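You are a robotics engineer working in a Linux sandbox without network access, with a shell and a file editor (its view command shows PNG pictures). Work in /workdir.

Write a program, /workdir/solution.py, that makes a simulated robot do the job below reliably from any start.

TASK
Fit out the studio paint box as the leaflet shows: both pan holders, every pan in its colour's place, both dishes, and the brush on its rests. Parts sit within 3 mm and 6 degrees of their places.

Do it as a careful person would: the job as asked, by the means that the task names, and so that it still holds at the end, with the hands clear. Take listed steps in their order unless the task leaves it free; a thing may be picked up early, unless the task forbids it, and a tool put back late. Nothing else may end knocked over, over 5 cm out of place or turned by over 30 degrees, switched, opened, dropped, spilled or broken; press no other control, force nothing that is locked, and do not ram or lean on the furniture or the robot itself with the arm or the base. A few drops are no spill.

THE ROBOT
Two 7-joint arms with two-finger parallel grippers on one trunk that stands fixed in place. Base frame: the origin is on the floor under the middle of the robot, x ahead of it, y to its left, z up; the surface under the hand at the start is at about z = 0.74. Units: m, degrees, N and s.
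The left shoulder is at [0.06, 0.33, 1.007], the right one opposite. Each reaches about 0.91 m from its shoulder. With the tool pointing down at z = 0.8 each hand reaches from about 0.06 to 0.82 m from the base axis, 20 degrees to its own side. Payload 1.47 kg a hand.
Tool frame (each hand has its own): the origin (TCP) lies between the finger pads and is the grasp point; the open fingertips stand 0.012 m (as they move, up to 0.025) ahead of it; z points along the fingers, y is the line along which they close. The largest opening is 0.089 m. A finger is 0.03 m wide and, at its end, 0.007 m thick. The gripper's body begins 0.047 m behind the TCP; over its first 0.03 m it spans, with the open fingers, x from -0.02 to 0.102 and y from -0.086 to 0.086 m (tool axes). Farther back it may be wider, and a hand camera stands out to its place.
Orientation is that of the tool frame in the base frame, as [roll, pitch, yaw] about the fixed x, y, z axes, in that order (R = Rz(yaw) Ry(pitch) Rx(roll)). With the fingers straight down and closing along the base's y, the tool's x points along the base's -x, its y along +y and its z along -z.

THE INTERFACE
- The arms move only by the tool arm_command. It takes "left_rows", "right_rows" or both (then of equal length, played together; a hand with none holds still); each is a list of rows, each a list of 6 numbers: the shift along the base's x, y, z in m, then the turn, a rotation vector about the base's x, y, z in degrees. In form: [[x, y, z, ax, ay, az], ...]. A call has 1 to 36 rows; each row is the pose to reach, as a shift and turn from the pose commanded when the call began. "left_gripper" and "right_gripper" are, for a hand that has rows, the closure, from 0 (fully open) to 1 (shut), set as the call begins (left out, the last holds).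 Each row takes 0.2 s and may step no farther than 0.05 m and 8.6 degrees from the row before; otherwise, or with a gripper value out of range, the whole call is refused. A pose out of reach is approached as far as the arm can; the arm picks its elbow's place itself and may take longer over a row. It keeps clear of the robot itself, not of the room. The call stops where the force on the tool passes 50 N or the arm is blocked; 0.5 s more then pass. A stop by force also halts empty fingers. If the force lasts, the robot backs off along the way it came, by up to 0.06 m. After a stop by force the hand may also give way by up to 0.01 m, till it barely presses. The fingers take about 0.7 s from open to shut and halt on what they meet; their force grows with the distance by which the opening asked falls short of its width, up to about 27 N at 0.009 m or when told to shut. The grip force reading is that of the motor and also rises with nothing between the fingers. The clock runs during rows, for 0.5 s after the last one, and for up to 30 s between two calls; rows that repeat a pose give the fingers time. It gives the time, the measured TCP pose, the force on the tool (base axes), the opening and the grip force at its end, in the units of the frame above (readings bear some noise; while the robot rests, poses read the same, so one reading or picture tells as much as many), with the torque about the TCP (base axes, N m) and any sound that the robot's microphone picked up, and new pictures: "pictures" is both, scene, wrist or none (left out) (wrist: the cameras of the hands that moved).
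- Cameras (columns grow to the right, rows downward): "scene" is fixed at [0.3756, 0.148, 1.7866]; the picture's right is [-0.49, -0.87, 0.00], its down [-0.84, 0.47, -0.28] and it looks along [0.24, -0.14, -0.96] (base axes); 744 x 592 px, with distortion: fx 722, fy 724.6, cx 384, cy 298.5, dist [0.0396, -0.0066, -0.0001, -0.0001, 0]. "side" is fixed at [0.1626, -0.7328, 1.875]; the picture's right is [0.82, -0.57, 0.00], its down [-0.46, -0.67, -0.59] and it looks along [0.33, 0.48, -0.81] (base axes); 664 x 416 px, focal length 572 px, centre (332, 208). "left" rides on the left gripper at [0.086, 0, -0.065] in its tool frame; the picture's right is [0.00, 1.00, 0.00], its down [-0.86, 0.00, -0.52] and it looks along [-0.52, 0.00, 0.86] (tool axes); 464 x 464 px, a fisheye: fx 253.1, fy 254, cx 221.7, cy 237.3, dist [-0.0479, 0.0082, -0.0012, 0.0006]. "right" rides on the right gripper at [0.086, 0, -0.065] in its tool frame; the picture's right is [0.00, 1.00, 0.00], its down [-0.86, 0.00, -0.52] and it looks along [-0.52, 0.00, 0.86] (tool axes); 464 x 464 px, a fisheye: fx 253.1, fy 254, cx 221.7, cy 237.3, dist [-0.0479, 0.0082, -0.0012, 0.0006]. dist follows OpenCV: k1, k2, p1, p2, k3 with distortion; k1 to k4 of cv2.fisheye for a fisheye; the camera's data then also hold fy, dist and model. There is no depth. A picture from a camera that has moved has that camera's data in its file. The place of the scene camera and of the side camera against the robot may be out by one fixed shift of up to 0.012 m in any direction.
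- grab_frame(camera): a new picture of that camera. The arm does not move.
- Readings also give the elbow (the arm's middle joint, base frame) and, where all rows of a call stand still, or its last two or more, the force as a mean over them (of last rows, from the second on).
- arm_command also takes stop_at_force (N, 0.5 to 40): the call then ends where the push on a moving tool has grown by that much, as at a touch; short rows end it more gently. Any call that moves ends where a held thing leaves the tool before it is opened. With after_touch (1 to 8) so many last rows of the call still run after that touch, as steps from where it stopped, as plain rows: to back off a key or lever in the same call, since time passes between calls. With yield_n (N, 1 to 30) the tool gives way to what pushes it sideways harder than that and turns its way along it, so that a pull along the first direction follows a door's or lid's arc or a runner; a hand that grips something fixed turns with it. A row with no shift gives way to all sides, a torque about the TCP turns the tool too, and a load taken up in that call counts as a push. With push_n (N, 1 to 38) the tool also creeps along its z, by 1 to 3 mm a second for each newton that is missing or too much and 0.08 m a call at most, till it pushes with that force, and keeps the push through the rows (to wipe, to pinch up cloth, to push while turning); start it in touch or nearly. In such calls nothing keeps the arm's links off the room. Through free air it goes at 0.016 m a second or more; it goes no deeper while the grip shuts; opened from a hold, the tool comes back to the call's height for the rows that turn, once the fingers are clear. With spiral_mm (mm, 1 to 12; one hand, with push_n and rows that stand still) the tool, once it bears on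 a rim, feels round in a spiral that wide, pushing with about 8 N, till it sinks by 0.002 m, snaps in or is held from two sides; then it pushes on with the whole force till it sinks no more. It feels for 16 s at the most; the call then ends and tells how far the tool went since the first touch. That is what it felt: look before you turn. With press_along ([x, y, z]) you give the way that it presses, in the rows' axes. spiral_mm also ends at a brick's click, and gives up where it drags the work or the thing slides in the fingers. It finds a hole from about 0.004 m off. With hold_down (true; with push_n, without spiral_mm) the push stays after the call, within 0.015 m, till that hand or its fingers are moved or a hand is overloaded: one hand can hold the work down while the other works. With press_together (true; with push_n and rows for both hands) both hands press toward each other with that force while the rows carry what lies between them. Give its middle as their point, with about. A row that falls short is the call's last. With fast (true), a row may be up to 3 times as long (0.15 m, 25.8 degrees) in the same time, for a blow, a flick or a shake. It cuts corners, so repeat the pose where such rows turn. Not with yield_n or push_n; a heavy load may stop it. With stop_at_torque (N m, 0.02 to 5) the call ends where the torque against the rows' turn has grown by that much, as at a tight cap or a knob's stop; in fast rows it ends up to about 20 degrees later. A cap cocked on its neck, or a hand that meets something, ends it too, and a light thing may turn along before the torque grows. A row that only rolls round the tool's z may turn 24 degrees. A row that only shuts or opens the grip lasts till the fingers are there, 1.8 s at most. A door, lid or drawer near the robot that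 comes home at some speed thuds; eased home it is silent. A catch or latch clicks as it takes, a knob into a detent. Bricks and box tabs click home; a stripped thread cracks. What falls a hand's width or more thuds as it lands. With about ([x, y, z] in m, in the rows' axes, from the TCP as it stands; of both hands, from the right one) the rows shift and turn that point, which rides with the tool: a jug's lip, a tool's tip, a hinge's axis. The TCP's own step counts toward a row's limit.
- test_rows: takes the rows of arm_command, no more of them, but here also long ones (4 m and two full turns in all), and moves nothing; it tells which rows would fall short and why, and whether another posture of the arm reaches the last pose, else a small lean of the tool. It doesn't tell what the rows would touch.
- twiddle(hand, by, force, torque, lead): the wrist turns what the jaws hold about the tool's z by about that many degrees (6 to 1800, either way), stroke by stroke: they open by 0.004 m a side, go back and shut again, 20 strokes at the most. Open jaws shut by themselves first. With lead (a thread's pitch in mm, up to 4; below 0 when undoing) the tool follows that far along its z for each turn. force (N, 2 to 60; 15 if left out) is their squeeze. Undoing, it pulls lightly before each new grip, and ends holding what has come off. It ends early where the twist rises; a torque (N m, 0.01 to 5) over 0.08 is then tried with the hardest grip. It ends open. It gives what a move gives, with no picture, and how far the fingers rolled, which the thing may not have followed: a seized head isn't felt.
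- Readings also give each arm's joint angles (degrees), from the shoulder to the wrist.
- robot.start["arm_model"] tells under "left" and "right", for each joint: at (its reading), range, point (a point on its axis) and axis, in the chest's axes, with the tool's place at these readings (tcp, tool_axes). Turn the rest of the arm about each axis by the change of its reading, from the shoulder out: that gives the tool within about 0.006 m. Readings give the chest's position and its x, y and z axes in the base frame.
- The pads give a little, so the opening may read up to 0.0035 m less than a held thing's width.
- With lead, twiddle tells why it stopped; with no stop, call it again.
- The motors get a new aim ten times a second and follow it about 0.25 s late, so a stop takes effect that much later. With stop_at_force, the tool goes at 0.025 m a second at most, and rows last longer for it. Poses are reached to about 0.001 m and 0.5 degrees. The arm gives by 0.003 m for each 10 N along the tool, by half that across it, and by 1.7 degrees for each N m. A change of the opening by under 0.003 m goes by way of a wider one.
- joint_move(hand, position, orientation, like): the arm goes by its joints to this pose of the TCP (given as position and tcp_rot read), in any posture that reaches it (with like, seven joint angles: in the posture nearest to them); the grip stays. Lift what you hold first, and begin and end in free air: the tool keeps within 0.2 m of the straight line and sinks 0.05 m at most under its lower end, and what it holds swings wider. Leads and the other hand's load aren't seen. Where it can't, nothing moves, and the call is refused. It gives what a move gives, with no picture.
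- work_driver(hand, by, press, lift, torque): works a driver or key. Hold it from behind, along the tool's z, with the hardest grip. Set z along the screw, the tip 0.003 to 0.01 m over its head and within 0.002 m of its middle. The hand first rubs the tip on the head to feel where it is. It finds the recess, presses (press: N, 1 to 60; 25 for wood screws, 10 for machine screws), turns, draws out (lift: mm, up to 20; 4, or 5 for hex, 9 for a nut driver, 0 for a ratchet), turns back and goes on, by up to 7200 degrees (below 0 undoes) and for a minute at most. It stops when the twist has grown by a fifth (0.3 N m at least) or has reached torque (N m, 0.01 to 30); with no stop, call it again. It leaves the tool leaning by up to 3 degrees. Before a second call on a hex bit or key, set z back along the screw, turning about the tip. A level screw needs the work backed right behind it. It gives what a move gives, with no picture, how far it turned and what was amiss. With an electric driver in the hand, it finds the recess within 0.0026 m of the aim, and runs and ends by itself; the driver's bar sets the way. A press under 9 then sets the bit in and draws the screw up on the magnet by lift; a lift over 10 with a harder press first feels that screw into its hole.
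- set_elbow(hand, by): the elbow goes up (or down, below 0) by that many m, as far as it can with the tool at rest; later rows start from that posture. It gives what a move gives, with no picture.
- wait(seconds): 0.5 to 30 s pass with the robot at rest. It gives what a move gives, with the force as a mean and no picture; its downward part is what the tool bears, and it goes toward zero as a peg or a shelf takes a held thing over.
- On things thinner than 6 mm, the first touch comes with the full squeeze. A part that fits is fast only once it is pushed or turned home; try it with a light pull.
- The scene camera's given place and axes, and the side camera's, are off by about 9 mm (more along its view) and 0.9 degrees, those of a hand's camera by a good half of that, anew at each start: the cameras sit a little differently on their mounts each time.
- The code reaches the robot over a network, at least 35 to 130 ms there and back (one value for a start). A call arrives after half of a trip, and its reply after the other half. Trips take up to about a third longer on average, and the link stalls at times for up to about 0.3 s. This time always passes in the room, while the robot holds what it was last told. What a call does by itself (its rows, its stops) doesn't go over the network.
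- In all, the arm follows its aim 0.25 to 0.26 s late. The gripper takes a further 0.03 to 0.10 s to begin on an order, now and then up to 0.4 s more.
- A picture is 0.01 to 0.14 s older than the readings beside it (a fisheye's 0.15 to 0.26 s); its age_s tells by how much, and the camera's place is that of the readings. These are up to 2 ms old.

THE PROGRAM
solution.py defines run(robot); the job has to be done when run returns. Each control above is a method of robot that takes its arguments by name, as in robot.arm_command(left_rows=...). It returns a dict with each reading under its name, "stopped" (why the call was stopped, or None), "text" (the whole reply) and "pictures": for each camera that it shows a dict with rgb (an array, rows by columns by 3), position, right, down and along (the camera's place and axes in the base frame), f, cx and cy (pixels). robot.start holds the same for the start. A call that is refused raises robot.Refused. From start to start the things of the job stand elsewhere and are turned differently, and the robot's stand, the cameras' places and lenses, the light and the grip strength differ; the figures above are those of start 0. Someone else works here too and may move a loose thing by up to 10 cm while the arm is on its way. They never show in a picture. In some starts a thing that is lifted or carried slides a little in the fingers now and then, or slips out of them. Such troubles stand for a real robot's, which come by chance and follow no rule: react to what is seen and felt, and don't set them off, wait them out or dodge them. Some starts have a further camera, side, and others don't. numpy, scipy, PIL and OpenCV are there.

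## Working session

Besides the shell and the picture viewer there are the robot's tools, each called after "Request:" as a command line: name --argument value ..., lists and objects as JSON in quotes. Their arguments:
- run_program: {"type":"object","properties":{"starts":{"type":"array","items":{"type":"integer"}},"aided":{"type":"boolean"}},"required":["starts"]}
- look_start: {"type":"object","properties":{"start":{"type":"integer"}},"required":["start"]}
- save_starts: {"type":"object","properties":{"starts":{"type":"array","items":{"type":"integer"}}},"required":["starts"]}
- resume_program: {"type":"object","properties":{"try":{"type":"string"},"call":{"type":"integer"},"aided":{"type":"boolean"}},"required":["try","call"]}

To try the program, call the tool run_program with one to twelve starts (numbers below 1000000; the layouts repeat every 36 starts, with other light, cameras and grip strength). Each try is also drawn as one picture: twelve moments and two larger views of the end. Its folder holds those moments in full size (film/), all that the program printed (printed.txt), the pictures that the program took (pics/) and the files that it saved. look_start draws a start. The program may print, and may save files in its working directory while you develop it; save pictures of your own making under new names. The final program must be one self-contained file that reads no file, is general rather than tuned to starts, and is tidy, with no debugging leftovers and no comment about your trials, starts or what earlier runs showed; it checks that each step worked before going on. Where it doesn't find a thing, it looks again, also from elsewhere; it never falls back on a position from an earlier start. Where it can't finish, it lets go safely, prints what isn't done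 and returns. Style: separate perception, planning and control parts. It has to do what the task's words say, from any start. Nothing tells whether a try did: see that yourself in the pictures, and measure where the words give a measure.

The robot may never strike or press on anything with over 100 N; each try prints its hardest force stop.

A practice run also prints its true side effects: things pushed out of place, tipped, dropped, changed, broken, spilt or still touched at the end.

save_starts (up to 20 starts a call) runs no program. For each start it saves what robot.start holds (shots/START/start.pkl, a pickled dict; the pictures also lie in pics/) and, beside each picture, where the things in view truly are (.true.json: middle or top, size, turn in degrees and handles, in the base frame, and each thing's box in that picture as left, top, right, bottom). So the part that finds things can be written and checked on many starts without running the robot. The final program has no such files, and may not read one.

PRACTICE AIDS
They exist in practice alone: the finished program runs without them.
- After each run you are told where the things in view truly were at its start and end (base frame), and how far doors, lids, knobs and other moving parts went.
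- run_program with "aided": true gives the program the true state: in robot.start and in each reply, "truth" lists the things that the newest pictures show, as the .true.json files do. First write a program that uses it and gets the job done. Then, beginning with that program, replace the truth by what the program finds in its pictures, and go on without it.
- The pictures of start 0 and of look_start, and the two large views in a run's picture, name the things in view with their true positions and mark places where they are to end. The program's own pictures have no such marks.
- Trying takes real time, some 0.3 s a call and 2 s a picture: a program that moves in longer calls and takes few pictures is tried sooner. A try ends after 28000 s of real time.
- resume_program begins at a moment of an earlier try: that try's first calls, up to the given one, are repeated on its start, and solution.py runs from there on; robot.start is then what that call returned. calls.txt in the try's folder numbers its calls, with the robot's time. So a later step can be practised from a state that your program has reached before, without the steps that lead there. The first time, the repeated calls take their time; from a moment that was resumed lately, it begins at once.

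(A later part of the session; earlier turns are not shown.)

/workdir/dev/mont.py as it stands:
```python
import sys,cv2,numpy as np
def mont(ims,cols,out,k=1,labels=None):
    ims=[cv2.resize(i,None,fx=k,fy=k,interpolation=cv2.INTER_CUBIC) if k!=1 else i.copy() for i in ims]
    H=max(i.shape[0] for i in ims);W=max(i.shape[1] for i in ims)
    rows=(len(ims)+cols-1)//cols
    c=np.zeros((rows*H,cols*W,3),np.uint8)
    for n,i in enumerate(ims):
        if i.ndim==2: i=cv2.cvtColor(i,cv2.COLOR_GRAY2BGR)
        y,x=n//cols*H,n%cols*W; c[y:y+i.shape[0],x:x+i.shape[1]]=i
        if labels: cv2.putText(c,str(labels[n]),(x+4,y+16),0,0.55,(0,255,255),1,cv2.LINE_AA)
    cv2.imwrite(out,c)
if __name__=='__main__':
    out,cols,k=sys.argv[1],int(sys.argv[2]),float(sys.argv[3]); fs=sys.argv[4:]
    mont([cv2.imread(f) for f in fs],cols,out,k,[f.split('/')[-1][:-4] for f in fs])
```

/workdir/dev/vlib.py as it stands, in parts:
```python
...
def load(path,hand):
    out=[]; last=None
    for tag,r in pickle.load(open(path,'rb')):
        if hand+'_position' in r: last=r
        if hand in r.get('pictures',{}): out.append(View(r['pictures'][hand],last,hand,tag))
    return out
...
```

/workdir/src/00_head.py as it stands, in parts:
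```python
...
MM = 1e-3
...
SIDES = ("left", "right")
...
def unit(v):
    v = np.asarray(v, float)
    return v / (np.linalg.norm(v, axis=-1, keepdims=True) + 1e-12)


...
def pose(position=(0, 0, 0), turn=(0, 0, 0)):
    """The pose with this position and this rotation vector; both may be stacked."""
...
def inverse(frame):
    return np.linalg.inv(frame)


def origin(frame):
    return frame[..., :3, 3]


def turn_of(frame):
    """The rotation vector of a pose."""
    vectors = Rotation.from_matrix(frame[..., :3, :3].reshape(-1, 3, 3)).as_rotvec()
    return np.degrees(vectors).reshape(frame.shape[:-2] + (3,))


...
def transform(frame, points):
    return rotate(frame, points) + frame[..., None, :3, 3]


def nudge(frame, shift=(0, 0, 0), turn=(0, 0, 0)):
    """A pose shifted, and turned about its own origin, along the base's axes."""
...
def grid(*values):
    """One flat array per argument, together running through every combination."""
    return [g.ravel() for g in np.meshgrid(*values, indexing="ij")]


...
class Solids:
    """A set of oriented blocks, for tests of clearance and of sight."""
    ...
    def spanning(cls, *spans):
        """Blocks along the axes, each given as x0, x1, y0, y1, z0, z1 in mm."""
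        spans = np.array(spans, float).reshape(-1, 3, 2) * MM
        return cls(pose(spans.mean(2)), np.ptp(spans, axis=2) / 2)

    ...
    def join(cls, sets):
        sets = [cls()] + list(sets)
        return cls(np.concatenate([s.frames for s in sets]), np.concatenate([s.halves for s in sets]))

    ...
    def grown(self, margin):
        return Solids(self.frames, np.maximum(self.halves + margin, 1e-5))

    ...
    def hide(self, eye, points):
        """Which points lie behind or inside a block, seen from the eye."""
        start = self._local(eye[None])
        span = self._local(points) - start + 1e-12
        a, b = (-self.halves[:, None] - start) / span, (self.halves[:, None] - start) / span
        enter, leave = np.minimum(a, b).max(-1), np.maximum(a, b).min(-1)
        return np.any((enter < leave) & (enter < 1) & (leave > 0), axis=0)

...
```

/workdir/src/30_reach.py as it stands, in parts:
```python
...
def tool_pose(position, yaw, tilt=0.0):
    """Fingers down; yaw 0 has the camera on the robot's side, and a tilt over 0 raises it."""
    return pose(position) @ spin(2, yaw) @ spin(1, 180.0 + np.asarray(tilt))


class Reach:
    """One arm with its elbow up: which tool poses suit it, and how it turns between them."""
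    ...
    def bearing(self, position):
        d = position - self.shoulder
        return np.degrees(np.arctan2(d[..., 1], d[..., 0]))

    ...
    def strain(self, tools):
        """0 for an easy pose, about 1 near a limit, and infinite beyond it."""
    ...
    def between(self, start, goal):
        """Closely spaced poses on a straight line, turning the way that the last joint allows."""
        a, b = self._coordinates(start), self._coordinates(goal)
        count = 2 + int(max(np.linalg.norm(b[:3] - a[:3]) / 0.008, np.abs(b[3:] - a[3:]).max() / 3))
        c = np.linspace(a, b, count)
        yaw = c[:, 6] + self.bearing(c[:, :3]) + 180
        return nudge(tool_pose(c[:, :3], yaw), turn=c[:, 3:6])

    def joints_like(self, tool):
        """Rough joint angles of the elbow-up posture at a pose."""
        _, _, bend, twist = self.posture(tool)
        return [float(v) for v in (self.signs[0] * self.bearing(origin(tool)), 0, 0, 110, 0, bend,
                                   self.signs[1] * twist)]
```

View /workdir/v/a.png

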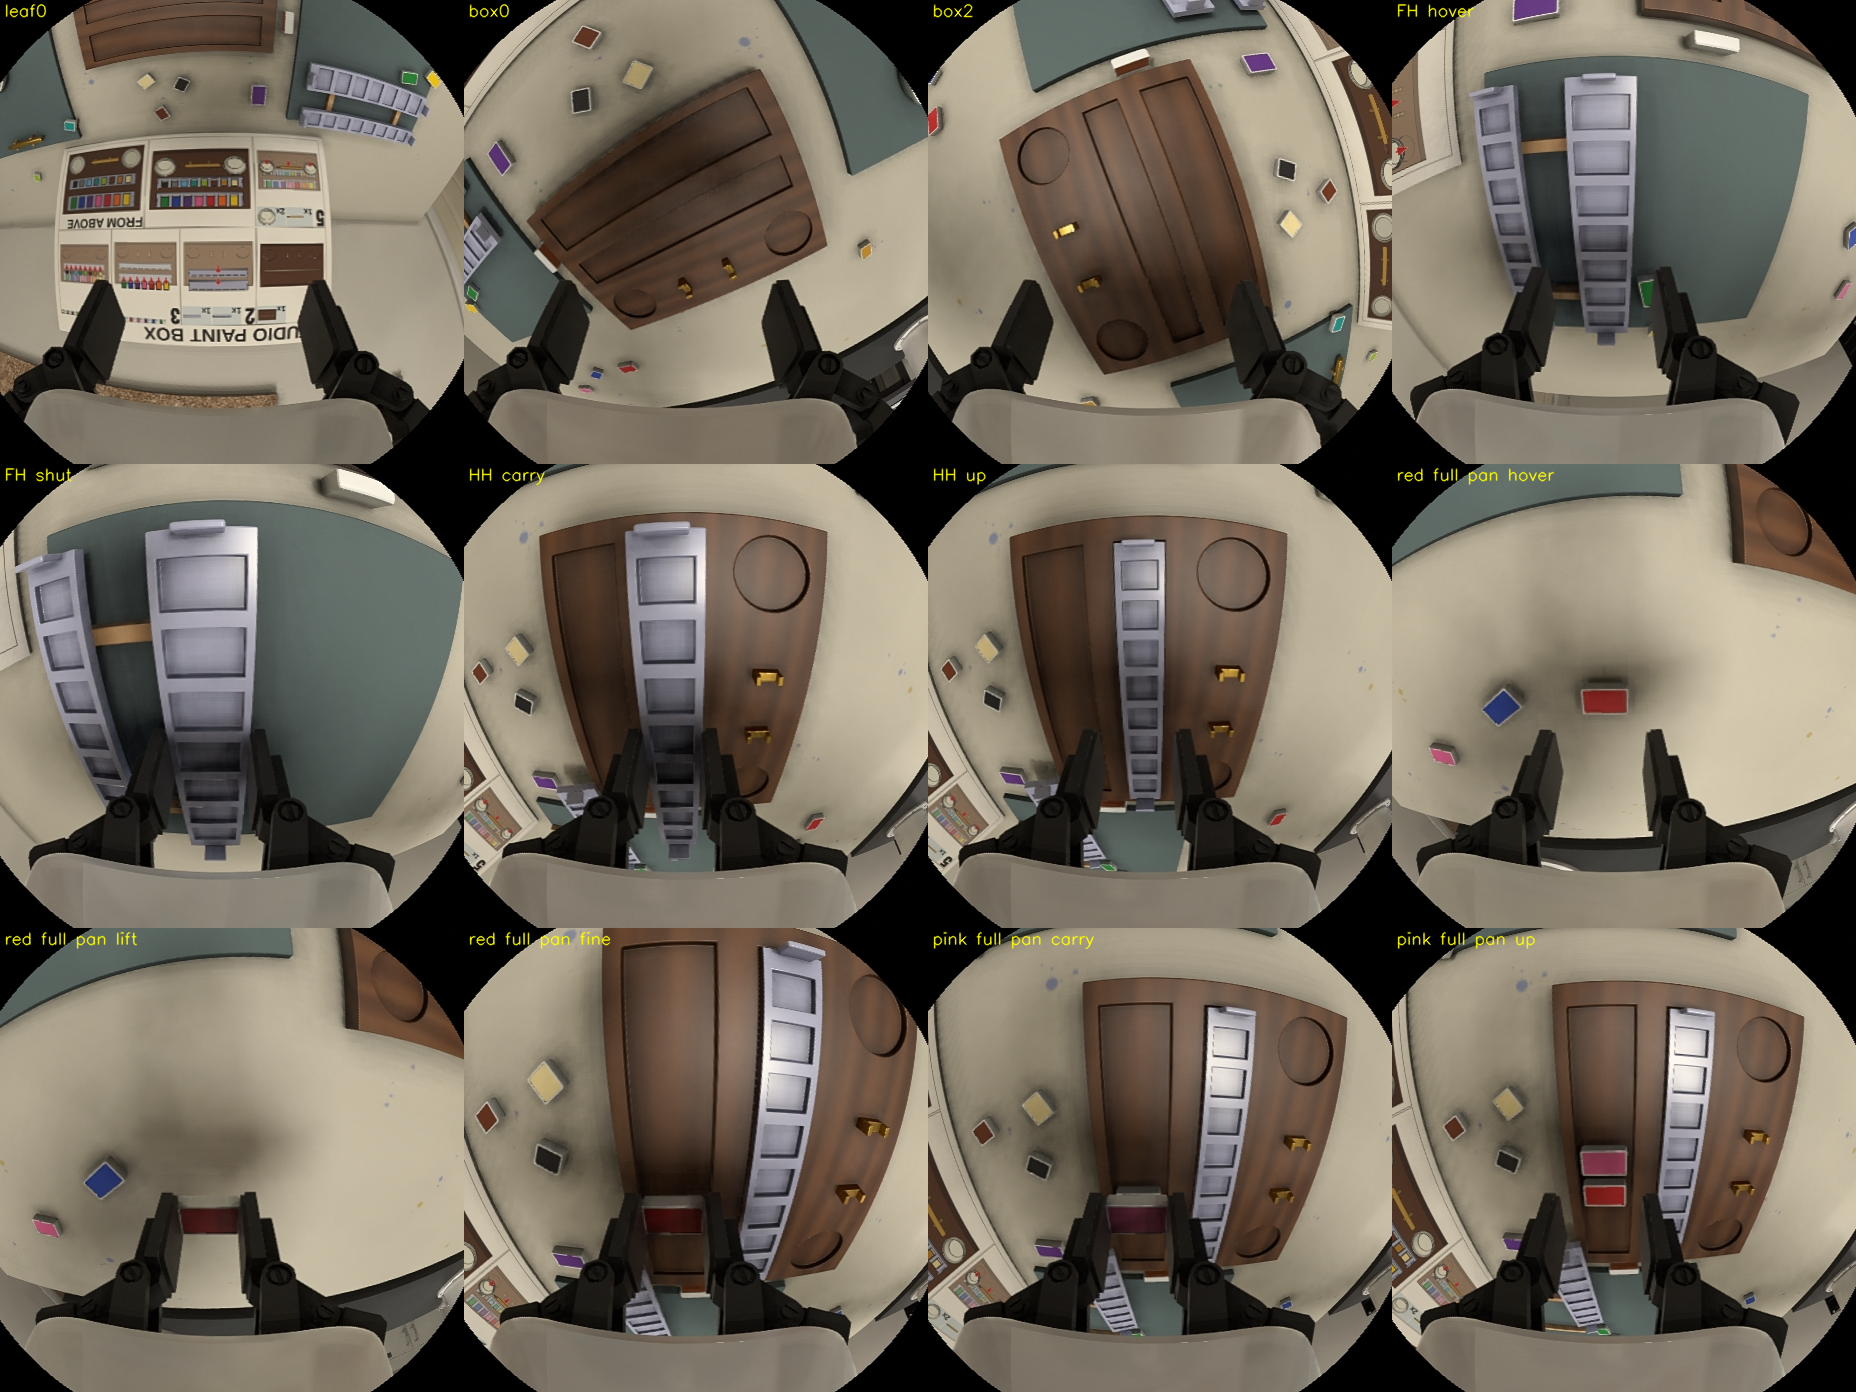

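```bash
cd /workdir; df -h . | tail -1; du -sh runs/*; ls runs/006_start3/pics | head -8; head -5 runs/006_start3/calls.txt | cut -c1-250; python3 - <<'E'
import pickle, numpy as np, json, cv2, sys
sys.path.insert(0,'dev'); from mont import mont
ims=[]
for i in range(36):
    s=pickle.load(open(f'shots/{i}/start.pkl','rb'))
    if i%4==0: print(i,s['chest position'],s['chest axes'][0],s['chest axes'][2],s['left_position'],s['left_tcp_rot'],s['right_position'],s['pictures']['left']['f'],s['pictures']['left']['cx'])
    ims.append(cv2.resize(s['pictures']['scene']['rgb'][:,:,::-1],(310,246),interpolation=cv2.INTER_AREA))
mont(ims,6,'v/a.png',1,list(range(36)))
E
```

```text
/dev/vda        252G  1.7G   80G   3% /
1.5M	runs/003_start19
22M	runs/004_start0
38M	runs/005_start1
80M	runs/006_start3
000_left.json
000_left.png
000_right.json
000_right.png
000_scene.json
000_scene.png
000_side.json
000_side.png
1 3.0 s arm_command
2 5.2 s arm_command
3 8.3 s arm_command
4 9.2 s arm_command
5 9.3 s grab_frame
0 [-0.0, 0.0, 1.007] [1.0, 0.0004, 0.0] [0.0, 0.0, 1.0] [0.3751, 0.1128, 1.0753] [180.0, 0.0, -180.0] [0.4187, -0.1971, 1.0321] 253.1 221.7
4 [-0.0001, 0.0002, 1.0073] [1.0, 0.0004, 0.0] [0.0, 0.0, 1.0] [0.4629, 0.6526, 0.9883] [180.0, 0.0, 180.0] [0.5919, -0.3086, 0.9896] 253.1 221.7
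8 [0.0, -0.0001, 1.0069] [1.0, 0.0004, 0.0] [0.0, 0.0, 1.0] [0.4092, 0.216, 1.0218] [180.0, 0.0, -180.0] [0.4377, -0.1511, 0.9992] 253.1 221.7
12 [-0.0001, -0.0, 1.007] [1.0, 0.0004, 0.0] [0.0, 0.0, 1.0] [0.437, 0.1522, 0.9958] [180.0, 0.0, 180.0] [0.4348, -0.1585, 0.9973] 253.1 221.7
16 [-0.0001, -0.0001, 1.0068] [1.0, 0.0004, 0.0] [0.0, 0.0, 1.0] [0.3793, 0.0969, 1.0714] [-180.0, 0.0, 180.0] [0.3812, -0.2628, 1.0902] 253.1 221.7
20 [0.0001, -0.0001, 1.007] [1.0, 0.0004, 0.0] [0.0, 0.0, 1.0] [0.4268, 0.1792, 1.0806] [-180.0, 0.0, -179.9] [0.4398, -0.1451, 1.056] 253.1 221.7
24 [0.0001, -0.0, 1.0072] [1.0, 0.0004, 0.0] [0.0, 0.0, 1.0] [0.4248, 0.1839, 1.0234] [180.0, 0.0, -179.9] [0.3977, -0.2367, 1.0613] 253.1 221.7
28 [0.0001, 0.0, 1.0067] [1.0, 0.0004, 0.0] [0.0, 0.0, 1.0] [0.4281, 0.1757, 1.01] [180.0, 0.0, -180.0] [0.4221, -0.19, 1.0573] 253.1 221.7
32 [-0.0, -0.0002, 1.0071] [1.0, 0.0004, 0.0] [0.0, 0.0, 1.0] [0.4492, 0.1115, 1.0201] [-180.0, 0.0, -179.9] [0.3794, -0.2647, 1.0671] 253.1 221.7
```

View /workdir/v/a.png

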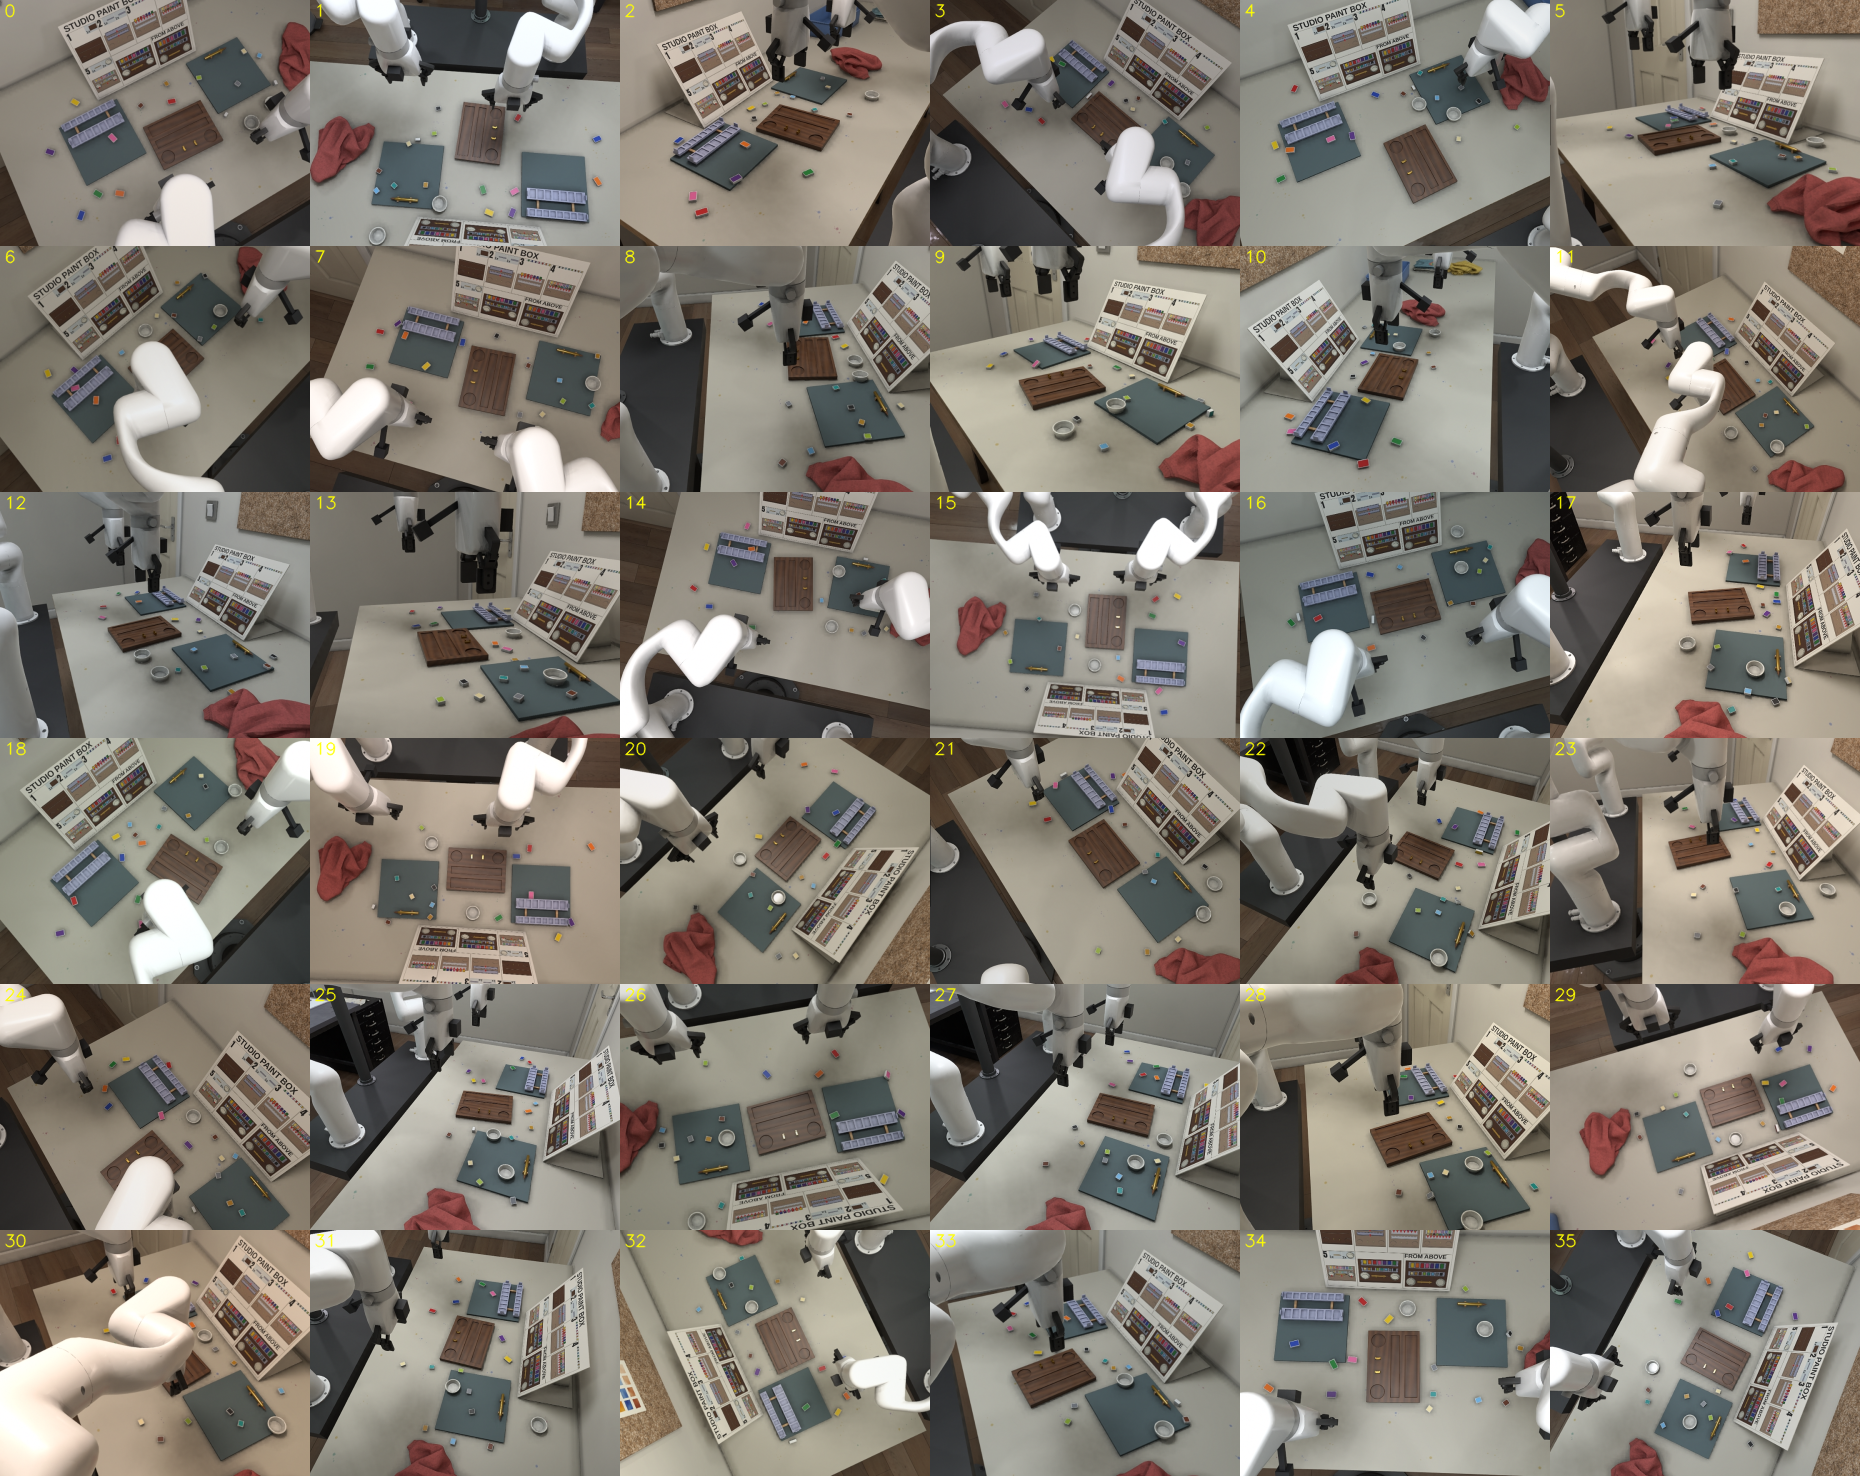

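```bash
cd /workdir; cat > src/10_hand.py <<'E'
# ----------------------------------------------------------------------------------------------
# Known shapes: the hand
# ----------------------------------------------------------------------------------------------

OPENINGS = np.array([0, 17.9, 30.5, 44.5, 62, 89]) * MM
CLOSURES = np.array([1, 0.8, 0.65, 0.5, 0.3, 0])
TIP_REACHES = np.array([24.4, 25.5, 25.0, 23.6, 20.6, 12.5]) * MM
PAD_HALF_WIDTH = 15 * MM

HAND_BODY = Solids.spanning((-25, 25, -55, 55, -90, -47), (-38, 38, -55, 55, -140, -90),
                            (-58, -32, -17, 17, -125, -78), (-48, 48, -48, 48, -270, -140))
HAND_CAMERA = Solids.spanning((72, 110, -17, 17, -100, -61), (20, 80, -25, 25, -105, -68))


def closure_for(opening):
    return float(np.interp(opening, OPENINGS, CLOSURES))


def tip_reach(opening):
    """How far the fingertips stand ahead of the TCP."""
    return np.interp(opening, OPENINGS, TIP_REACHES)


def finger_solids(opening, widest=None):
    """Both fingers in the tool frame; with `widest`, the room they sweep in opening to that."""
    widest = opening if widest is None else widest
    inner, outer = opening / MM / 2, widest / MM / 2
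    tip = max(tip_reach(opening), tip_reach(widest)) / MM
    finger = [(-15, 15, inner, outer + 7, tip - 40, tip), (-8, 8, inner, outer + 13.5, tip - 40, tip - 7),
              (-13, 13, inner, outer + 30, tip - 53, tip - 38),
              (-13, 13, inner, min(outer + 52, 86), tip - 75, tip - 50)]
    return Solids.spanning(*finger, *[(x0, x1, -y1, -y0, z0, z1) for x0, x1, y0, y1, z0, z1 in finger])


def hand_solids(opening, widest=None):
    return Solids.join([finger_solids(opening, widest), HAND_BODY, HAND_CAMERA])


E
cat > src/20_camera.py <<'E'
# ----------------------------------------------------------------------------------------------
# Perception: the hand cameras
# ----------------------------------------------------------------------------------------------

class Camera:
    """A fisheye camera on a hand: its lens, its mount in the tool frame and its colour cast."""

    FIELD = 58.0

    def __init__(self, data, tool):
        self.focal = np.array([data["f"], data["fy"]], np.float32)
        self.centre = np.array([data["cx"], data["cy"]], np.float32)
        self.bend = np.array(data["dist"], np.float32)
        self.shape = data["rgb"].shape[:2]
        frame = pose(data["position"])
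        frame[:3, :3] = Rotation.from_matrix(np.c_[data["right"], data["down"], data["along"]]).as_matrix()
        self.mount = inverse(tool) @ frame
        self.balance = np.ones(3, np.float32)
        self._masks = {}

    def _stretch(self, angle):
        square = angle * angle
        k = self.bend
        return 1 + square * (k[0] + square * (k[1] + square * (k[2] + square * k[3])))

    def pixels(self, local):
        """Where points given in the camera's own frame appear."""
        radius = np.hypot(local[..., 0], local[..., 1]) + 1e-9
        angle = np.minimum(np.arctan2(radius, local[..., 2]), 1.5)
        return local[..., :2] * (angle * self._stretch(angle) / radius)[..., None] * self.focal + self.centre

    def rays(self, pixels):
        offset = (pixels - self.centre) / self.focal
        radius = np.linalg.norm(offset, axis=-1, keepdims=True) + 1e-9
        angle = radius
        for _ in range(6):
            angle = radius / self._stretch(angle)
        return np.concatenate([offset / radius * np.sin(angle), np.cos(angle)], -1)

    def mask(self, opening):
        """1 where the picture shows the room, 0 at its rim and where the hand is in the way."""
        key = round(opening / MM)
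        if key not in self._masks:
            rows, columns = self.shape
            rays = self.rays(np.stack(np.meshgrid(np.arange(0, columns, 2), np.arange(0, rows, 2)), -1) + 0.5)
            hand = Solids.join([finger_solids(opening).grown(0.8 * MM), HAND_BODY])
            hidden = hand.hide(origin(self.mount), transform(self.mount, rays.reshape(-1, 3)))
            free = ~hidden.reshape(rays.shape[:2]) & (rays[..., 2] > np.cos(np.radians(self.FIELD)))
            free = cv2.resize(free.astype(np.uint8), (columns, rows), interpolation=cv2.INTER_NEAREST)
            free = cv2.erode(free, np.ones((5, 5), np.uint8), borderValue=0)
            self._masks[key] = free.astype(np.float32)
        return self._masks[key]


def sample(image, pixels):
    """The image's values at these places, 0 outside it."""
    flat = np.ascontiguousarray(pixels, np.float32).reshape(-1, 2)
    padded = np.zeros((len(flat) // 1024 + 1, 1024, 2), np.float32)
    padded.reshape(-1, 2)[:len(flat)] = flat
    values = cv2.remap(image, padded, None, cv2.INTER_LINEAR)
    return values.reshape((-1,) + image.shape[2:])[:len(flat)].reshape(pixels.shape[:-1] + image.shape[2:])


class Picture:
    """One picture of a hand camera, with the tool pose at which it was taken."""

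    def __init__(self, camera, rgb, tool, opening):
        self.camera, self.rgb, self.tool, self.opening = camera, rgb, tool, opening

    @property
    def frame(self):
        return self.tool @ self.camera.mount

    @property
    def eye(self):
        return origin(self.frame)

    @property
    def image(self):
        return self.rgb * self.camera.balance

    def project(self, points):
        frame = self.frame.astype(points.dtype)
        return self.camera.pixels((points - origin(frame)) @ frame[:3, :3])

    def shows(self, pixels):
        return sample(self.camera.mask(self.opening), pixels) > 0.99


E
cat > src/40_control.py <<'E'
# ----------------------------------------------------------------------------------------------
# Control
# ----------------------------------------------------------------------------------------------

class Trouble(Exception):
    """A step did not go as planned."""


class Arm:
    """Turns paths into calls for one arm, and keeps its newest readings."""

    ROW_TURN = 7.0
    MOST_ROWS = 20

    def __init__(self, robot, side):
        self.robot, self.side = robot, side
        self._read(robot.start)
        self.reach = Reach(robot.start["arm_model"][side], np.array(robot.start["chest position"]))
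        self.camera = Camera(robot.start["pictures"][side], self.tool)

    def _read(self, reply):
        self.tool = pose(reply[self.side + "_position"])
        self.tool[:3, :3] = Rotation.from_euler("xyz", reply[self.side + "_tcp_rot"], degrees=True).as_matrix()
        self.opening = reply[self.side + "_gripper_width"]
        self.joints = reply[self.side + "_joint angles"]
        return reply

    def _rows(self, tools):
        tools = np.asarray(tools)
        return np.c_[origin(tools) - origin(self.tool), turn_of(tools @ inverse(self.tool))].tolist()

    def _command(self, tools, opening=None, **options):
        options[self.side + "_rows"] = self._rows(tools)
        if opening is not None:
            options[self.side + "_gripper"] = closure_for(opening)
        return self._read(self.robot.arm_command(**options))

    def _spaced(self, path, step):
        """Poses along a path, one a row, slowing down toward its end."""
        path = np.concatenate([[self.tool], path])
        shifts = np.diff(origin(path), axis=0)
        turns = turn_of(path[1:] @ inverse(path[:-1]))
        rows = np.maximum(np.linalg.norm(shifts, axis=1) / step, np.linalg.norm(turns, axis=1) / self.ROW_TURN)
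        along = np.r_[0, np.cumsum(rows + 1e-9)]
        ease = min(0.4, along[-1] / 3)
        marks = np.r_[np.linspace(0, along[-1] - ease, int(along[-1] - ease) + 2)[1:], along[-1]]
        leg = np.clip(np.searchsorted(along, marks) - 1, 0, len(rows) - 1)
        share = ((marks - along[leg]) / np.diff(along)[leg])[:, None]
        return nudge(path[leg], shifts[leg] * share, turns[leg] * share)

    def follow(self, path, step=40 * MM, opening=None):
        """Go along closely spaced poses to the last one."""
        tools = self._spaced(path, step)
        for part in np.array_split(tools, (len(tools) - 1) // self.MOST_ROWS + 1):
            reply = self._command(part, opening)
            if reply["stopped"] or np.linalg.norm(origin(part[-1]) - origin(self.tool)) > 6 * MM:
                raise Trouble(f"the {self.side} hand stopped short: {reply['stopped'] or 'out of reach'}")

    def swing(self, tool):
        """Go by the joints to the elbow-up posture at this pose."""
        angles = Rotation.from_matrix(tool[:3, :3]).as_euler("xyz", degrees=True)
        self._read(self.robot.joint_move(hand=self.side, position=origin(tool).tolist(),
                                         orientation=angles.tolist(), like=self.reach.joints_like(tool)))

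    def photograph(self):
        reply = self._command([self.tool], pictures="wrist")
        return Picture(self.camera, reply["pictures"][self.side]["rgb"], self.tool, self.opening)


E
cat > dev/hook.py <<'E'


# ---- dev hook (not part of the final program) ----
import pickle as _pickle, time as _time, traceback as _tb


class _Recorder:
    def __init__(self, robot):
        self._robot, self.Refused, self.start, self.log = robot, robot.Refused, robot.start, []
        self.log.append(("start", {}, self._pack(robot.start)))

    @staticmethod
    def _pack(reply):
        reply = dict(reply)
        if reply.get("pictures"):
            reply["pictures"] = {k: dict(v, rgb=cv2.imencode(".png", v["rgb"])[1]) for k, v in reply["pictures"].items()}
        return reply

    def __getattr__(self, name):
        def call(**kw):
            try:
                reply = getattr(self._robot, name)(**kw)
            except self.Refused as e:
                self.log.append((name, kw, {"refused": str(e)}))
                raise
            self.log.append((name, kw, self._pack(reply)))
            return reply
        return call


_plain_run = run


def run(robot):
    rec = _Recorder(robot)
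    t0, c0 = _time.time(), _time.process_time()
    try:
        _plain_run(rec)
    except Exception:
        print(_tb.format_exc())
    _pickle.dump(rec.log, open("rec.pkl", "wb"))
    print("calls %d real %.0fs cpu %.0fs" % (len(rec.log), _time.time() - t0, _time.process_time() - c0))
E
cat > dev/collect.py <<'E'
def view_pose(camera, target, yaw, tilt, distance):
    tools = tool_pose(np.zeros(3), yaw, tilt)
    sight = camera.mount[:3, :3] @ np.array([0, -0.26, 0.966])
    offset = origin(camera.mount) + sight * np.asarray(distance)[..., None]
    return nudge(tools, target - (tools[..., :3, :3] @ offset[..., None])[..., 0])


def best_view(arm, target, yaw, tilt, distance):
    dyaw, dtilt, back = grid(np.arange(-60, 61, 10), np.arange(-10, 31, 5), [0, 0.03, 0.06, 0.09])
    inward = unit((arm.reach.shoulder - target) * [1, 1, 0])
    tools = view_pose(arm.camera, target + back[:, None] * inward, yaw + dyaw, np.clip(tilt + dtilt, -20, 35), distance)
    cost = arm.reach.strain(tools) + (dyaw / 40) ** 2 + (dtilt / 15) ** 2 + (back / 0.05) ** 2
    return tools[np.argmin(cost)] if np.isfinite(cost.min()) else None


def run(robot):
    arms = [Arm(robot, s) for s in SIDES]
    box = [t for t in robot.start["truth"] if "box" in t["name"]]
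    parks = [tool_pose([0.33, 0.48 * s, 0.98], 180 + 20 * s) for s in (1, -1)]
    for arm, park in zip(arms, parks):
        arm.swing(park)
    for arm, park, s in zip(arms, parks, (1, -1)):
        for x, tilt, ys in ((0.41, 0, (0.5, 0.3, 0.1)), (0.6, 10, (0.1, 0.3, 0.5)), (0.79, 22, (0.5, 0.3, 0.1))):
            for y in ys:
                target = np.array([x, y * s, 0.745])
                tool = best_view(arm, target, 180 + arm.reach.bearing(target), tilt, 0.24)
                arm.follow(arm.reach.between(arm.tool, tool))
                arm.photograph()
        target = np.array(box[0]["centre"] if box else [0.55, 0, 0.755])
        for yaw, tilt in ((0, -15), (70, 5), (105, 20), (0, 25), (-70, 5), (-105, 20)):
            tool = best_view(arm, target, 180 + arm.reach.bearing(target) + yaw, tilt, 0.19)
            if tool is None:
                print("no view", yaw)
                continue
            arm.follow(arm.reach.between(arm.tool, tool))
            arm.photograph()
            print(np.round(origin(tool), 2), np.round(arm.joints))
        arm.follow(arm.reach.between(arm.tool, park))
E
cat src/00_head.py src/10_hand.py src/20_camera.py src/30_reach.py src/40_control.py dev/collect.py dev/hook.py > solution.py; python3 -c "import solution"
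cat > dev/fake.py <<'E'
"""Kinematic stand-in for dry runs of motion code."""
import pickle, numpy as np, sys
sys.path.insert(0,'/workdir')
import solution as S
class Fake:
    class Refused(Exception): pass
    def __init__(s,i):
        s.start=pickle.load(open(f'/workdir/shots/{i}/start.pkl','rb')); s.st=dict(s.start)
        import json; s.start['truth']=json.load(open(f'/workdir/shots/{i}/pics/000_scene.true.json'))['things']
    def joint_move(s,hand,position,orientation,like):
        s.st=dict(s.st); s.st[hand+'_position']=position; s.st[hand+'_tcp_rot']=orientation; return s.st
    def arm_command(s,**k):
        s.st=dict(s.st)
        for h in S.SIDES:
            if h+'_rows' in k:
                r=np.array([[0]*6]+k[h+'_rows']); d=np.diff(r,axis=0)
                assert np.linalg.norm(d[:,:3],axis=1).max()<.05 and np.linalg.norm(d[:,3:],axis=1).max()<8.6,d
                s.st[h+'_position']=np.array(s.st[h+'_position'])+r[-1,:3]
                s.st[h+'_tcp_rot']=(S.Rotation.from_rotvec(r[-1,3:],degrees=True)*S.Rotation.from_euler('xyz',s.st[h+'_tcp_rot'],degrees=True)).as_euler('xyz',degrees=True)
                if 'pictures' in k and len(sys.argv)>2: print(h,np.round(s.st[h+'_position'],3),np.round(s.st[h+'_tcp_rot']))
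        return s.st
S._plain_run(Fake(int(sys.argv[1])))
E
python3 dev/fake.py 14 v | grep -v '^\['
```

```text
left [0.393 0.491 0.91 ] [180.   0.  26.]
left [0.39  0.301 0.91 ] [180.   0.  -5.]
left [0.393 0.11  0.91 ] [180.   0. -33.]
left [0.555 0.118 0.904] [180. -10. -23.]
left [0.552 0.302 0.904] [180. -10.  -3.]
left [0.554 0.485 0.904] [180. -10.  17.]
left [0.712 0.481 0.891] [180. -22.  13.]
left [0.71  0.303 0.891] [180. -22.  -2.]
left [0.713 0.123 0.891] [180. -22. -17.]
left [ 0.626 -0.021  0.875] [180.   5. -32.]
left [ 0.612 -0.061  0.869] [180.  -5.  38.]
left [ 0.604 -0.091  0.854] [180. -20.  53.]
left [0.585 0.004 0.854] [180. -20. -32.]
left [0.654 0.01  0.869] [ 180.   -5. -102.]
left [0.678 0.031 0.854] [ 180.  -20. -117.]
right [ 0.392 -0.491  0.911] [180.   0. -26.]
right [ 0.39  -0.302  0.911] [180.   0.   5.]
right [ 0.394 -0.111  0.911] [180.   0.  33.]
right [ 0.556 -0.119  0.905] [180. -10.  23.]
right [ 0.552 -0.303  0.905] [180. -10.   3.]
right [ 0.554 -0.485  0.905] [180. -10. -17.]
right [ 0.712 -0.482  0.891] [180. -22. -13.]
right [ 0.71  -0.303  0.891] [180. -22.   2.]
right [ 0.713 -0.124  0.891] [180. -22.  17.]
right [ 0.635 -0.039  0.876] [180.  10.  27.]
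right [ 0.651 -0.076  0.869] [180.  -5.  97.]
right [ 0.684 -0.094  0.854] [180. -20. 122.]
right [ 0.577 -0.054  0.854] [180. -20.  17.]
right [ 0.614 -0.003  0.869] [180.  -5. -43.]
right [0.619 0.034 0.854] [180. -20. -68.]
```

Request:
run_program --starts '[8,14,21]' --aided true

```text
start 8: the program ran to its end; ended at 101 s after 65 calls; force stops 0; side effects: none; picture: runs/007_start8/film.png
truly, at the start (base frame, m): studio paint box middle [0.571, 0.104, 0.755], turned -98.0 degrees; full pan holder middle [0.678, 0.362, 0.77], turned -90.0 degrees; yellow full pan middle [0.721, 0.15, 0.745], turned 116.0 degrees; orange full pan middle [0.606, 0.334, 0.754], turned 150.0 degrees; red full pan middle [0.704, 0.215, 0.745], turned -79.0 degrees; pink full pan middle [0.454, 0.356, 0.745], turned 129.0 degrees; purple full pan middle [0.69, 0.486, 0.751], turned -23.0 degrees; blue full pan middle [0.433, 0.537, 0.745], turned -36.0 degrees; green full pan middle [0.617, 0.494, 0.749], turned 102.0 degrees; half pan holder middle [0.74, 0.362, 0.77], turned -90.0 degrees; cream half pan middle [0.794, -0.17, 0.745], turned 16.0 degrees; gold half pan middle [0.648, -0.221, 0.754], turned -34.0 degrees; brown half pan middle [0.402, -0.307, 0.745], turned 131.0 degrees; green half pan middle [0.647, -0.269, 0.754], turned 84.0 degrees; teal half pan middle [0.617, -0.074, 0.754], turned 98.0 degrees; blue half pan middle [0.484, -0.285, 0.745], turned 11.0 degrees
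truly, at the end (base frame, m): studio paint box middle [0.571, 0.104, 0.755], turned -98.0 degrees; full pan holder middle [0.678, 0.362, 0.77], turned -90.0 degrees; yellow full pan middle [0.721, 0.15, 0.745], turned 116.0 degrees; orange full pan middle [0.606, 0.334, 0.754], turned 150.0 degrees; red full pan middle [0.704, 0.215, 0.745], turned -79.0 degrees; pink full pan middle [0.454, 0.356, 0.745], turned 129.0 degrees; purple full pan middle [0.69, 0.486, 0.751], turned -23.0 degrees; blue full pan middle [0.433, 0.537, 0.745], turned -36.0 degrees; green full pan middle [0.617, 0.494, 0.749], turned 102.0 degrees; half pan holder middle [0.74, 0.362, 0.77], turned -90.0 degrees; cream half pan middle [0.794, -0.17, 0.745], turned 16.0 degrees; gold half pan middle [0.648, -0.221, 0.754], turned -34.0 degrees; brown half pan middle [0.402, -0.307, 0.745], turned 131.0 degrees; green half pan middle [0.647, -0.269, 0.754], turned 84.0 degrees; teal half pan middle [0.617, -0.074, 0.754], turned 98.0 degrees; blue half pan middle [0.484, -0.285, 0.745], turned 11.0 degrees
[0.57 0.11 0.88] [20. 34.  4. 83. -2. 78.  1.]
[0.54 0.07 0.87] [ 36.  20.  -7. 109.  -3.  50.  78.]
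[0.55 0.04 0.85] [ 51.  31. -16.  95. -13.  61. 115.]
[0.51 0.13 0.86] [ 26.   5.  -2. 135.  -0.  25.   0.]
[0.57 0.15 0.87] [ 12.  20.   6. 108.   4.  51. -79.]
[0.61 0.17 0.85] [  -1.   31.   13.   95.   14.   61. -116.]
[0.55 0.09 0.87] [35. 46.  9. 65. -6. 75.  3.]
[0.59 0.06 0.87] [ 20.  43.  23.  75. -12.  64. -68.]
[0.62 0.06 0.86] [ 15.  57.  30.  54. -10.  76. -99.]
[0.52 0.06 0.85] [ 33.  21.   7. 117.  -5.  23.   3.]
[0.53 0.13 0.87] [51. 42. -8. 74.  0. 63. 75.]
[0.53 0.16 0.86] [ 58.  55. -15.  54.  -2.  76. 104.]
calls 66 real 79s cpu 1s

start 14: the program ran to its end; ended at 102 s after 65 calls; force stops 0; side effects: none; picture: runs/007_start14/film.png
truly, at the start (base frame, m): studio paint box middle [0.646, -0.033, 0.755], turned 11.0 degrees; full pan holder middle [0.728, 0.212, 0.77], turned -90.0 degrees; yellow full pan middle [0.732, 0.369, 0.745], turned -95.0 degrees; orange full pan middle [0.759, 0.174, 0.754], turned -163.0 degrees; red full pan middle [0.542, 0.382, 0.745], turned 156.0 degrees; pink full pan middle [0.86, 0.216, 0.745], turned -100.0 degrees; purple full pan middle [0.683, 0.236, 0.754], turned -47.0 degrees; blue full pan middle [0.479, 0.299, 0.745], turned 9.0 degrees; green full pan middle [0.428, 0.101, 0.745], turned 11.0 degrees; half pan holder middle [0.79, 0.212, 0.77], turned -90.0 degrees; cream half pan middle [0.535, -0.454, 0.745], turned 58.0 degrees; gold half pan middle [0.5, -0.313, 0.745], turned 2.0 degrees; brown half pan middle [0.654, -0.314, 0.754], turned -142.0 degrees; green half pan middle [0.526, -0.41, 0.745], turned 15.0 degrees; teal half pan middle [0.735, -0.409, 0.754], turned -152.0 degrees; blue half pan middle [0.601, -0.166, 0.745], turned 100.0 degrees
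truly, at the end (base frame, m): studio paint box middle [0.646, -0.033, 0.755], turned 11.0 degrees; full pan holder middle [0.728, 0.212, 0.77], turned -90.0 degrees; yellow full pan middle [0.732, 0.369, 0.745], turned -95.0 degrees; orange full pan middle [0.759, 0.174, 0.754], turned -163.0 degrees; red full pan middle [0.542, 0.382, 0.745], turned 156.0 degrees; pink full pan middle [0.86, 0.216, 0.745], turned -100.0 degrees; purple full pan middle [0.683, 0.236, 0.754], turned -47.0 degrees; blue full pan middle [0.479, 0.299, 0.745], turned 9.0 degrees; green full pan middle [0.428, 0.101, 0.745], turned 11.0 degrees; half pan holder middle [0.79, 0.212, 0.77], turned -90.0 degrees; cream half pan middle [0.535, -0.454, 0.745], turned 58.0 degrees; gold half pan middle [0.5, -0.313, 0.745], turned 2.0 degrees; brown half pan middle [0.654, -0.314, 0.754], turned -142.0 degrees; green half pan middle [0.526, -0.41, 0.745], turned 15.0 degrees; teal half pan middle [0.735, -0.409, 0.754], turned -152.0 degrees; blue half pan middle [0.601, -0.166, 0.745], turned 100.0 degrees
[ 0.63 -0.02  0.87] [28. 50.  6. 57. -5. 78.  2.]
[ 0.61 -0.06  0.87] [41. 47. -7. 66.  1. 66. 74.]
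[ 0.6  -0.09  0.85] [ 52.  56. -16.  54.  -7.  73.  98.]
[0.58 0.   0.85] [ 26.  24.   6. 112.  -6.  24.   4.]
[0.65 0.01 0.87] [ 14.  48.  21.  67. -12.  66. -69.]
[0.68 0.03 0.85] [  5.  58.  29.  56.  -5.  72. -93.]
[ 0.63 -0.04  0.88] [25. 52.  4. 54. -3. 85.  1.]
[ 0.65 -0.08  0.87] [  8.  40.  20.  79.  -8.  62. -70.]
[ 0.68 -0.09  0.85] [  -0.   55.   28.   60.   -3.   74. -103.]
[ 0.58 -0.05  0.85] [ 32.  20.  -3. 119.  -8.  22.  19.]
[ 0.61 -0.    0.87] [ 40.  39. -12.  80.   3.  61.  73.]
[0.62 0.03 0.85] [ 50.  55. -21.  58.  -3.  75. 107.]
calls 66 real 80s cpu 1s

start 21: the program ran to its end; ended at 103 s after 65 calls; force stops 0; side effects: none; picture: runs/007_start21/film.png
truly, at the start (base frame, m): studio paint box middle [0.57, 0.0, 0.755], turned -90.0 degrees; full pan holder middle [0.678, 0.262, 0.77], turned -90.0 degrees; yellow full pan middle [0.461, 0.345, 0.745], turned 66.0 degrees; orange full pan middle [0.859, 0.246, 0.745], turned 88.0 degrees; red full pan middle [0.471, 0.246, 0.745], turned 71.0 degrees; pink full pan middle [0.583, 0.363, 0.754], turned -36.0 degrees; purple full pan middle [0.811, 0.27, 0.745], turned 149.0 degrees; blue full pan middle [0.706, 0.139, 0.751], turned 161.0 degrees; green full pan middle [0.641, 0.392, 0.749], turned -90.0 degrees; half pan holder middle [0.74, 0.262, 0.77], turned -90.0 degrees; cream half pan middle [0.588, -0.405, 0.745], turned -84.0 degrees; gold half pan middle [0.476, -0.379, 0.745], turned 143.0 degrees; brown half pan middle [0.71, 0.052, 0.745], turned 57.0 degrees; green half pan middle [0.345, -0.284, 0.745], turned 121.0 degrees; teal half pan middle [0.732, -0.124, 0.745], turned 143.0 degrees; blue half pan middle [0.649, -0.201, 0.754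], turned -149.0 degrees
truly, at the end (base frame, m): studio paint box middle [0.57, 0.0, 0.755], turned -90.0 degrees; full pan holder middle [0.678, 0.262, 0.77], turned -90.0 degrees; yellow full pan middle [0.461, 0.345, 0.745], turned 66.0 degrees; orange full pan middle [0.859, 0.246, 0.745], turned 88.0 degrees; red full pan middle [0.471, 0.246, 0.745], turned 71.0 degrees; pink full pan middle [0.583, 0.363, 0.754], turned -36.0 degrees; purple full pan middle [0.811, 0.27, 0.745], turned 149.0 degrees; blue full pan middle [0.706, 0.139, 0.751], turned 161.0 degrees; green full pan middle [0.641, 0.392, 0.749], turned -90.0 degrees; half pan holder middle [0.74, 0.262, 0.77], turned -90.0 degrees; cream half pan middle [0.588, -0.405, 0.745], turned -84.0 degrees; gold half pan middle [0.476, -0.379, 0.745], turned 143.0 degrees; brown half pan middle [0.71, 0.052, 0.745], turned 57.0 degrees; green half pan middle [0.345, -0.284, 0.745], turned 121.0 degrees; teal half pan middle [0.732, -0.124, 0.745], turned 143.0 degrees; blue half pan middle [0.649, -0.201, 0.754], turned -149.0 degrees
[0.57 0.   0.88] [30. 46.  5. 62. -4. 86.  2.]
[ 0.53 -0.03  0.87] [45. 28. -8. 96. -2. 55. 76.]
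[ 0.54 -0.06  0.85] [ 57.  41. -16.  80. -10.  66. 111.]
[0.52 0.03 0.86] [ 28.  14.   5. 124.  -3.  27.   2.]
[0.58 0.04 0.87] [ 13.  29.  17.  96.  -4.  55. -72.]
[0.61 0.06 0.85] [   2.   43.   25.   79.    2.   67. -107.]
[ 0.57 -0.    0.88] [29. 46.  6. 63. -4. 86.  2.]
[ 0.58 -0.04  0.87] [ 10.  30.  21.  96.  -7.  55. -71.]
[ 0.61 -0.06  0.86] [   0.   43.   28.   80.    1.   66. -106.]
[ 0.5  -0.02  0.86] [ 38.  13.  -2. 128. -19.  22.  40.]
[0.54 0.03 0.87] [43. 28. -5. 95. -3. 55. 77.]
[0.54 0.06 0.86] [ 55.  40. -13.  80. -11.  67. 112.]
calls 66 real 81s cpu 1s
```

```bash
cd /workdir; cat > dev/data.py <<'E'
import pickle, glob, json, sys, numpy as np, cv2, importlib.util, os
sys.path.insert(0,'/workdir/dev')
from mont import mont
def module():
    src=''.join(open(f).read() for f in sorted(glob.glob('/workdir/src/*.py')))
    open('/tmp/sol_dev.py','w').write(src)
    spec=importlib.util.spec_from_file_location('sol_dev','/tmp/sol_dev.py'); m=importlib.util.module_from_spec(spec); sys.modules['sol_dev']=m; spec.loader.exec_module(m); return m
S=module()
def unpack(rep):
    rep=dict(rep)
    if rep.get('pictures'): rep['pictures']={k:dict(v,rgb=cv2.imdecode(v['rgb'],1)) for k,v in rep['pictures'].items()}
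    return rep
def tool(rep,h):
    T=S.pose(rep[h+'_position']); T[:3,:3]=S.Rotation.from_euler('xyz',rep[h+'_tcp_rot'],degrees=True).as_matrix(); return T
def load(path):
    log=pickle.load(open(path+'/rec.pkl','rb')); st=unpack(log[0][2])
    cams={h:S.Camera(st['pictures'][h],tool(st,h)) for h in S.SIDES}; P=[]
    for n,(name,kw,rep) in enumerate(log[1:]):
        for h,p in (unpack(rep).get('pictures') or {}).items():
            if h in cams and h+'_position' in rep:
                P.append(S.Picture(cams[h],p['rgb'],tool(rep,h),rep[h+'_gripper_width'])); P[-1].call=n+1; P[-1].side=h
    return cams,P,log
def surveydir(i): return sorted(glob.glob(f'/workdir/data/start{i}'))[-1]
def truth(i):
    T={}
    for f in glob.glob(f'/workdir/shots/{i}/pics/*.true.json'):
        for t in json.load(open(f))['things']: T[t['name']]=t
    return T
def bgr(a,gain=1): return np.clip(a*gain,0,255).astype(np.uint8)[:,:,::-1].copy()
E
mkdir -p data; for i in 8 14 21; do mkdir -p data/start$i; cp runs/007_start$i/rec.pkl data/start$i; done
python3 - <<'E'
import sys; sys.path.insert(0,'dev')
from data import *
cams,P,log=load(surveydir(21))
ims=[]
for p in P[:9]+P[15:24]+P[9:11]:
    im=bgr(p.image); m=p.camera.mask(p.opening); c,_=cv2.findContours(m.astype(np.uint8),cv2.RETR_LIST,cv2.CHAIN_APPROX_NONE); cv2.drawContours(im,c,-1,(0,0,255),1); ims.append(im[:410])
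mont(ims,4,'v/a.png')
names=set()
for n,k,r in log:
    for t in r.get('truth',[]) or []: names.add(t['name'])
print(names)
E
```

```text
{'pink full pan', 'blue full pan', 'gold half pan', 'orange full pan', 'red full pan', 'half pan holder', 'yellow full pan', 'blue half pan', 'studio paint box', 'full pan holder', 'cream half pan', 'brown half pan', 'green full pan', 'green half pan', 'purple full pan', 'teal half pan'}
```

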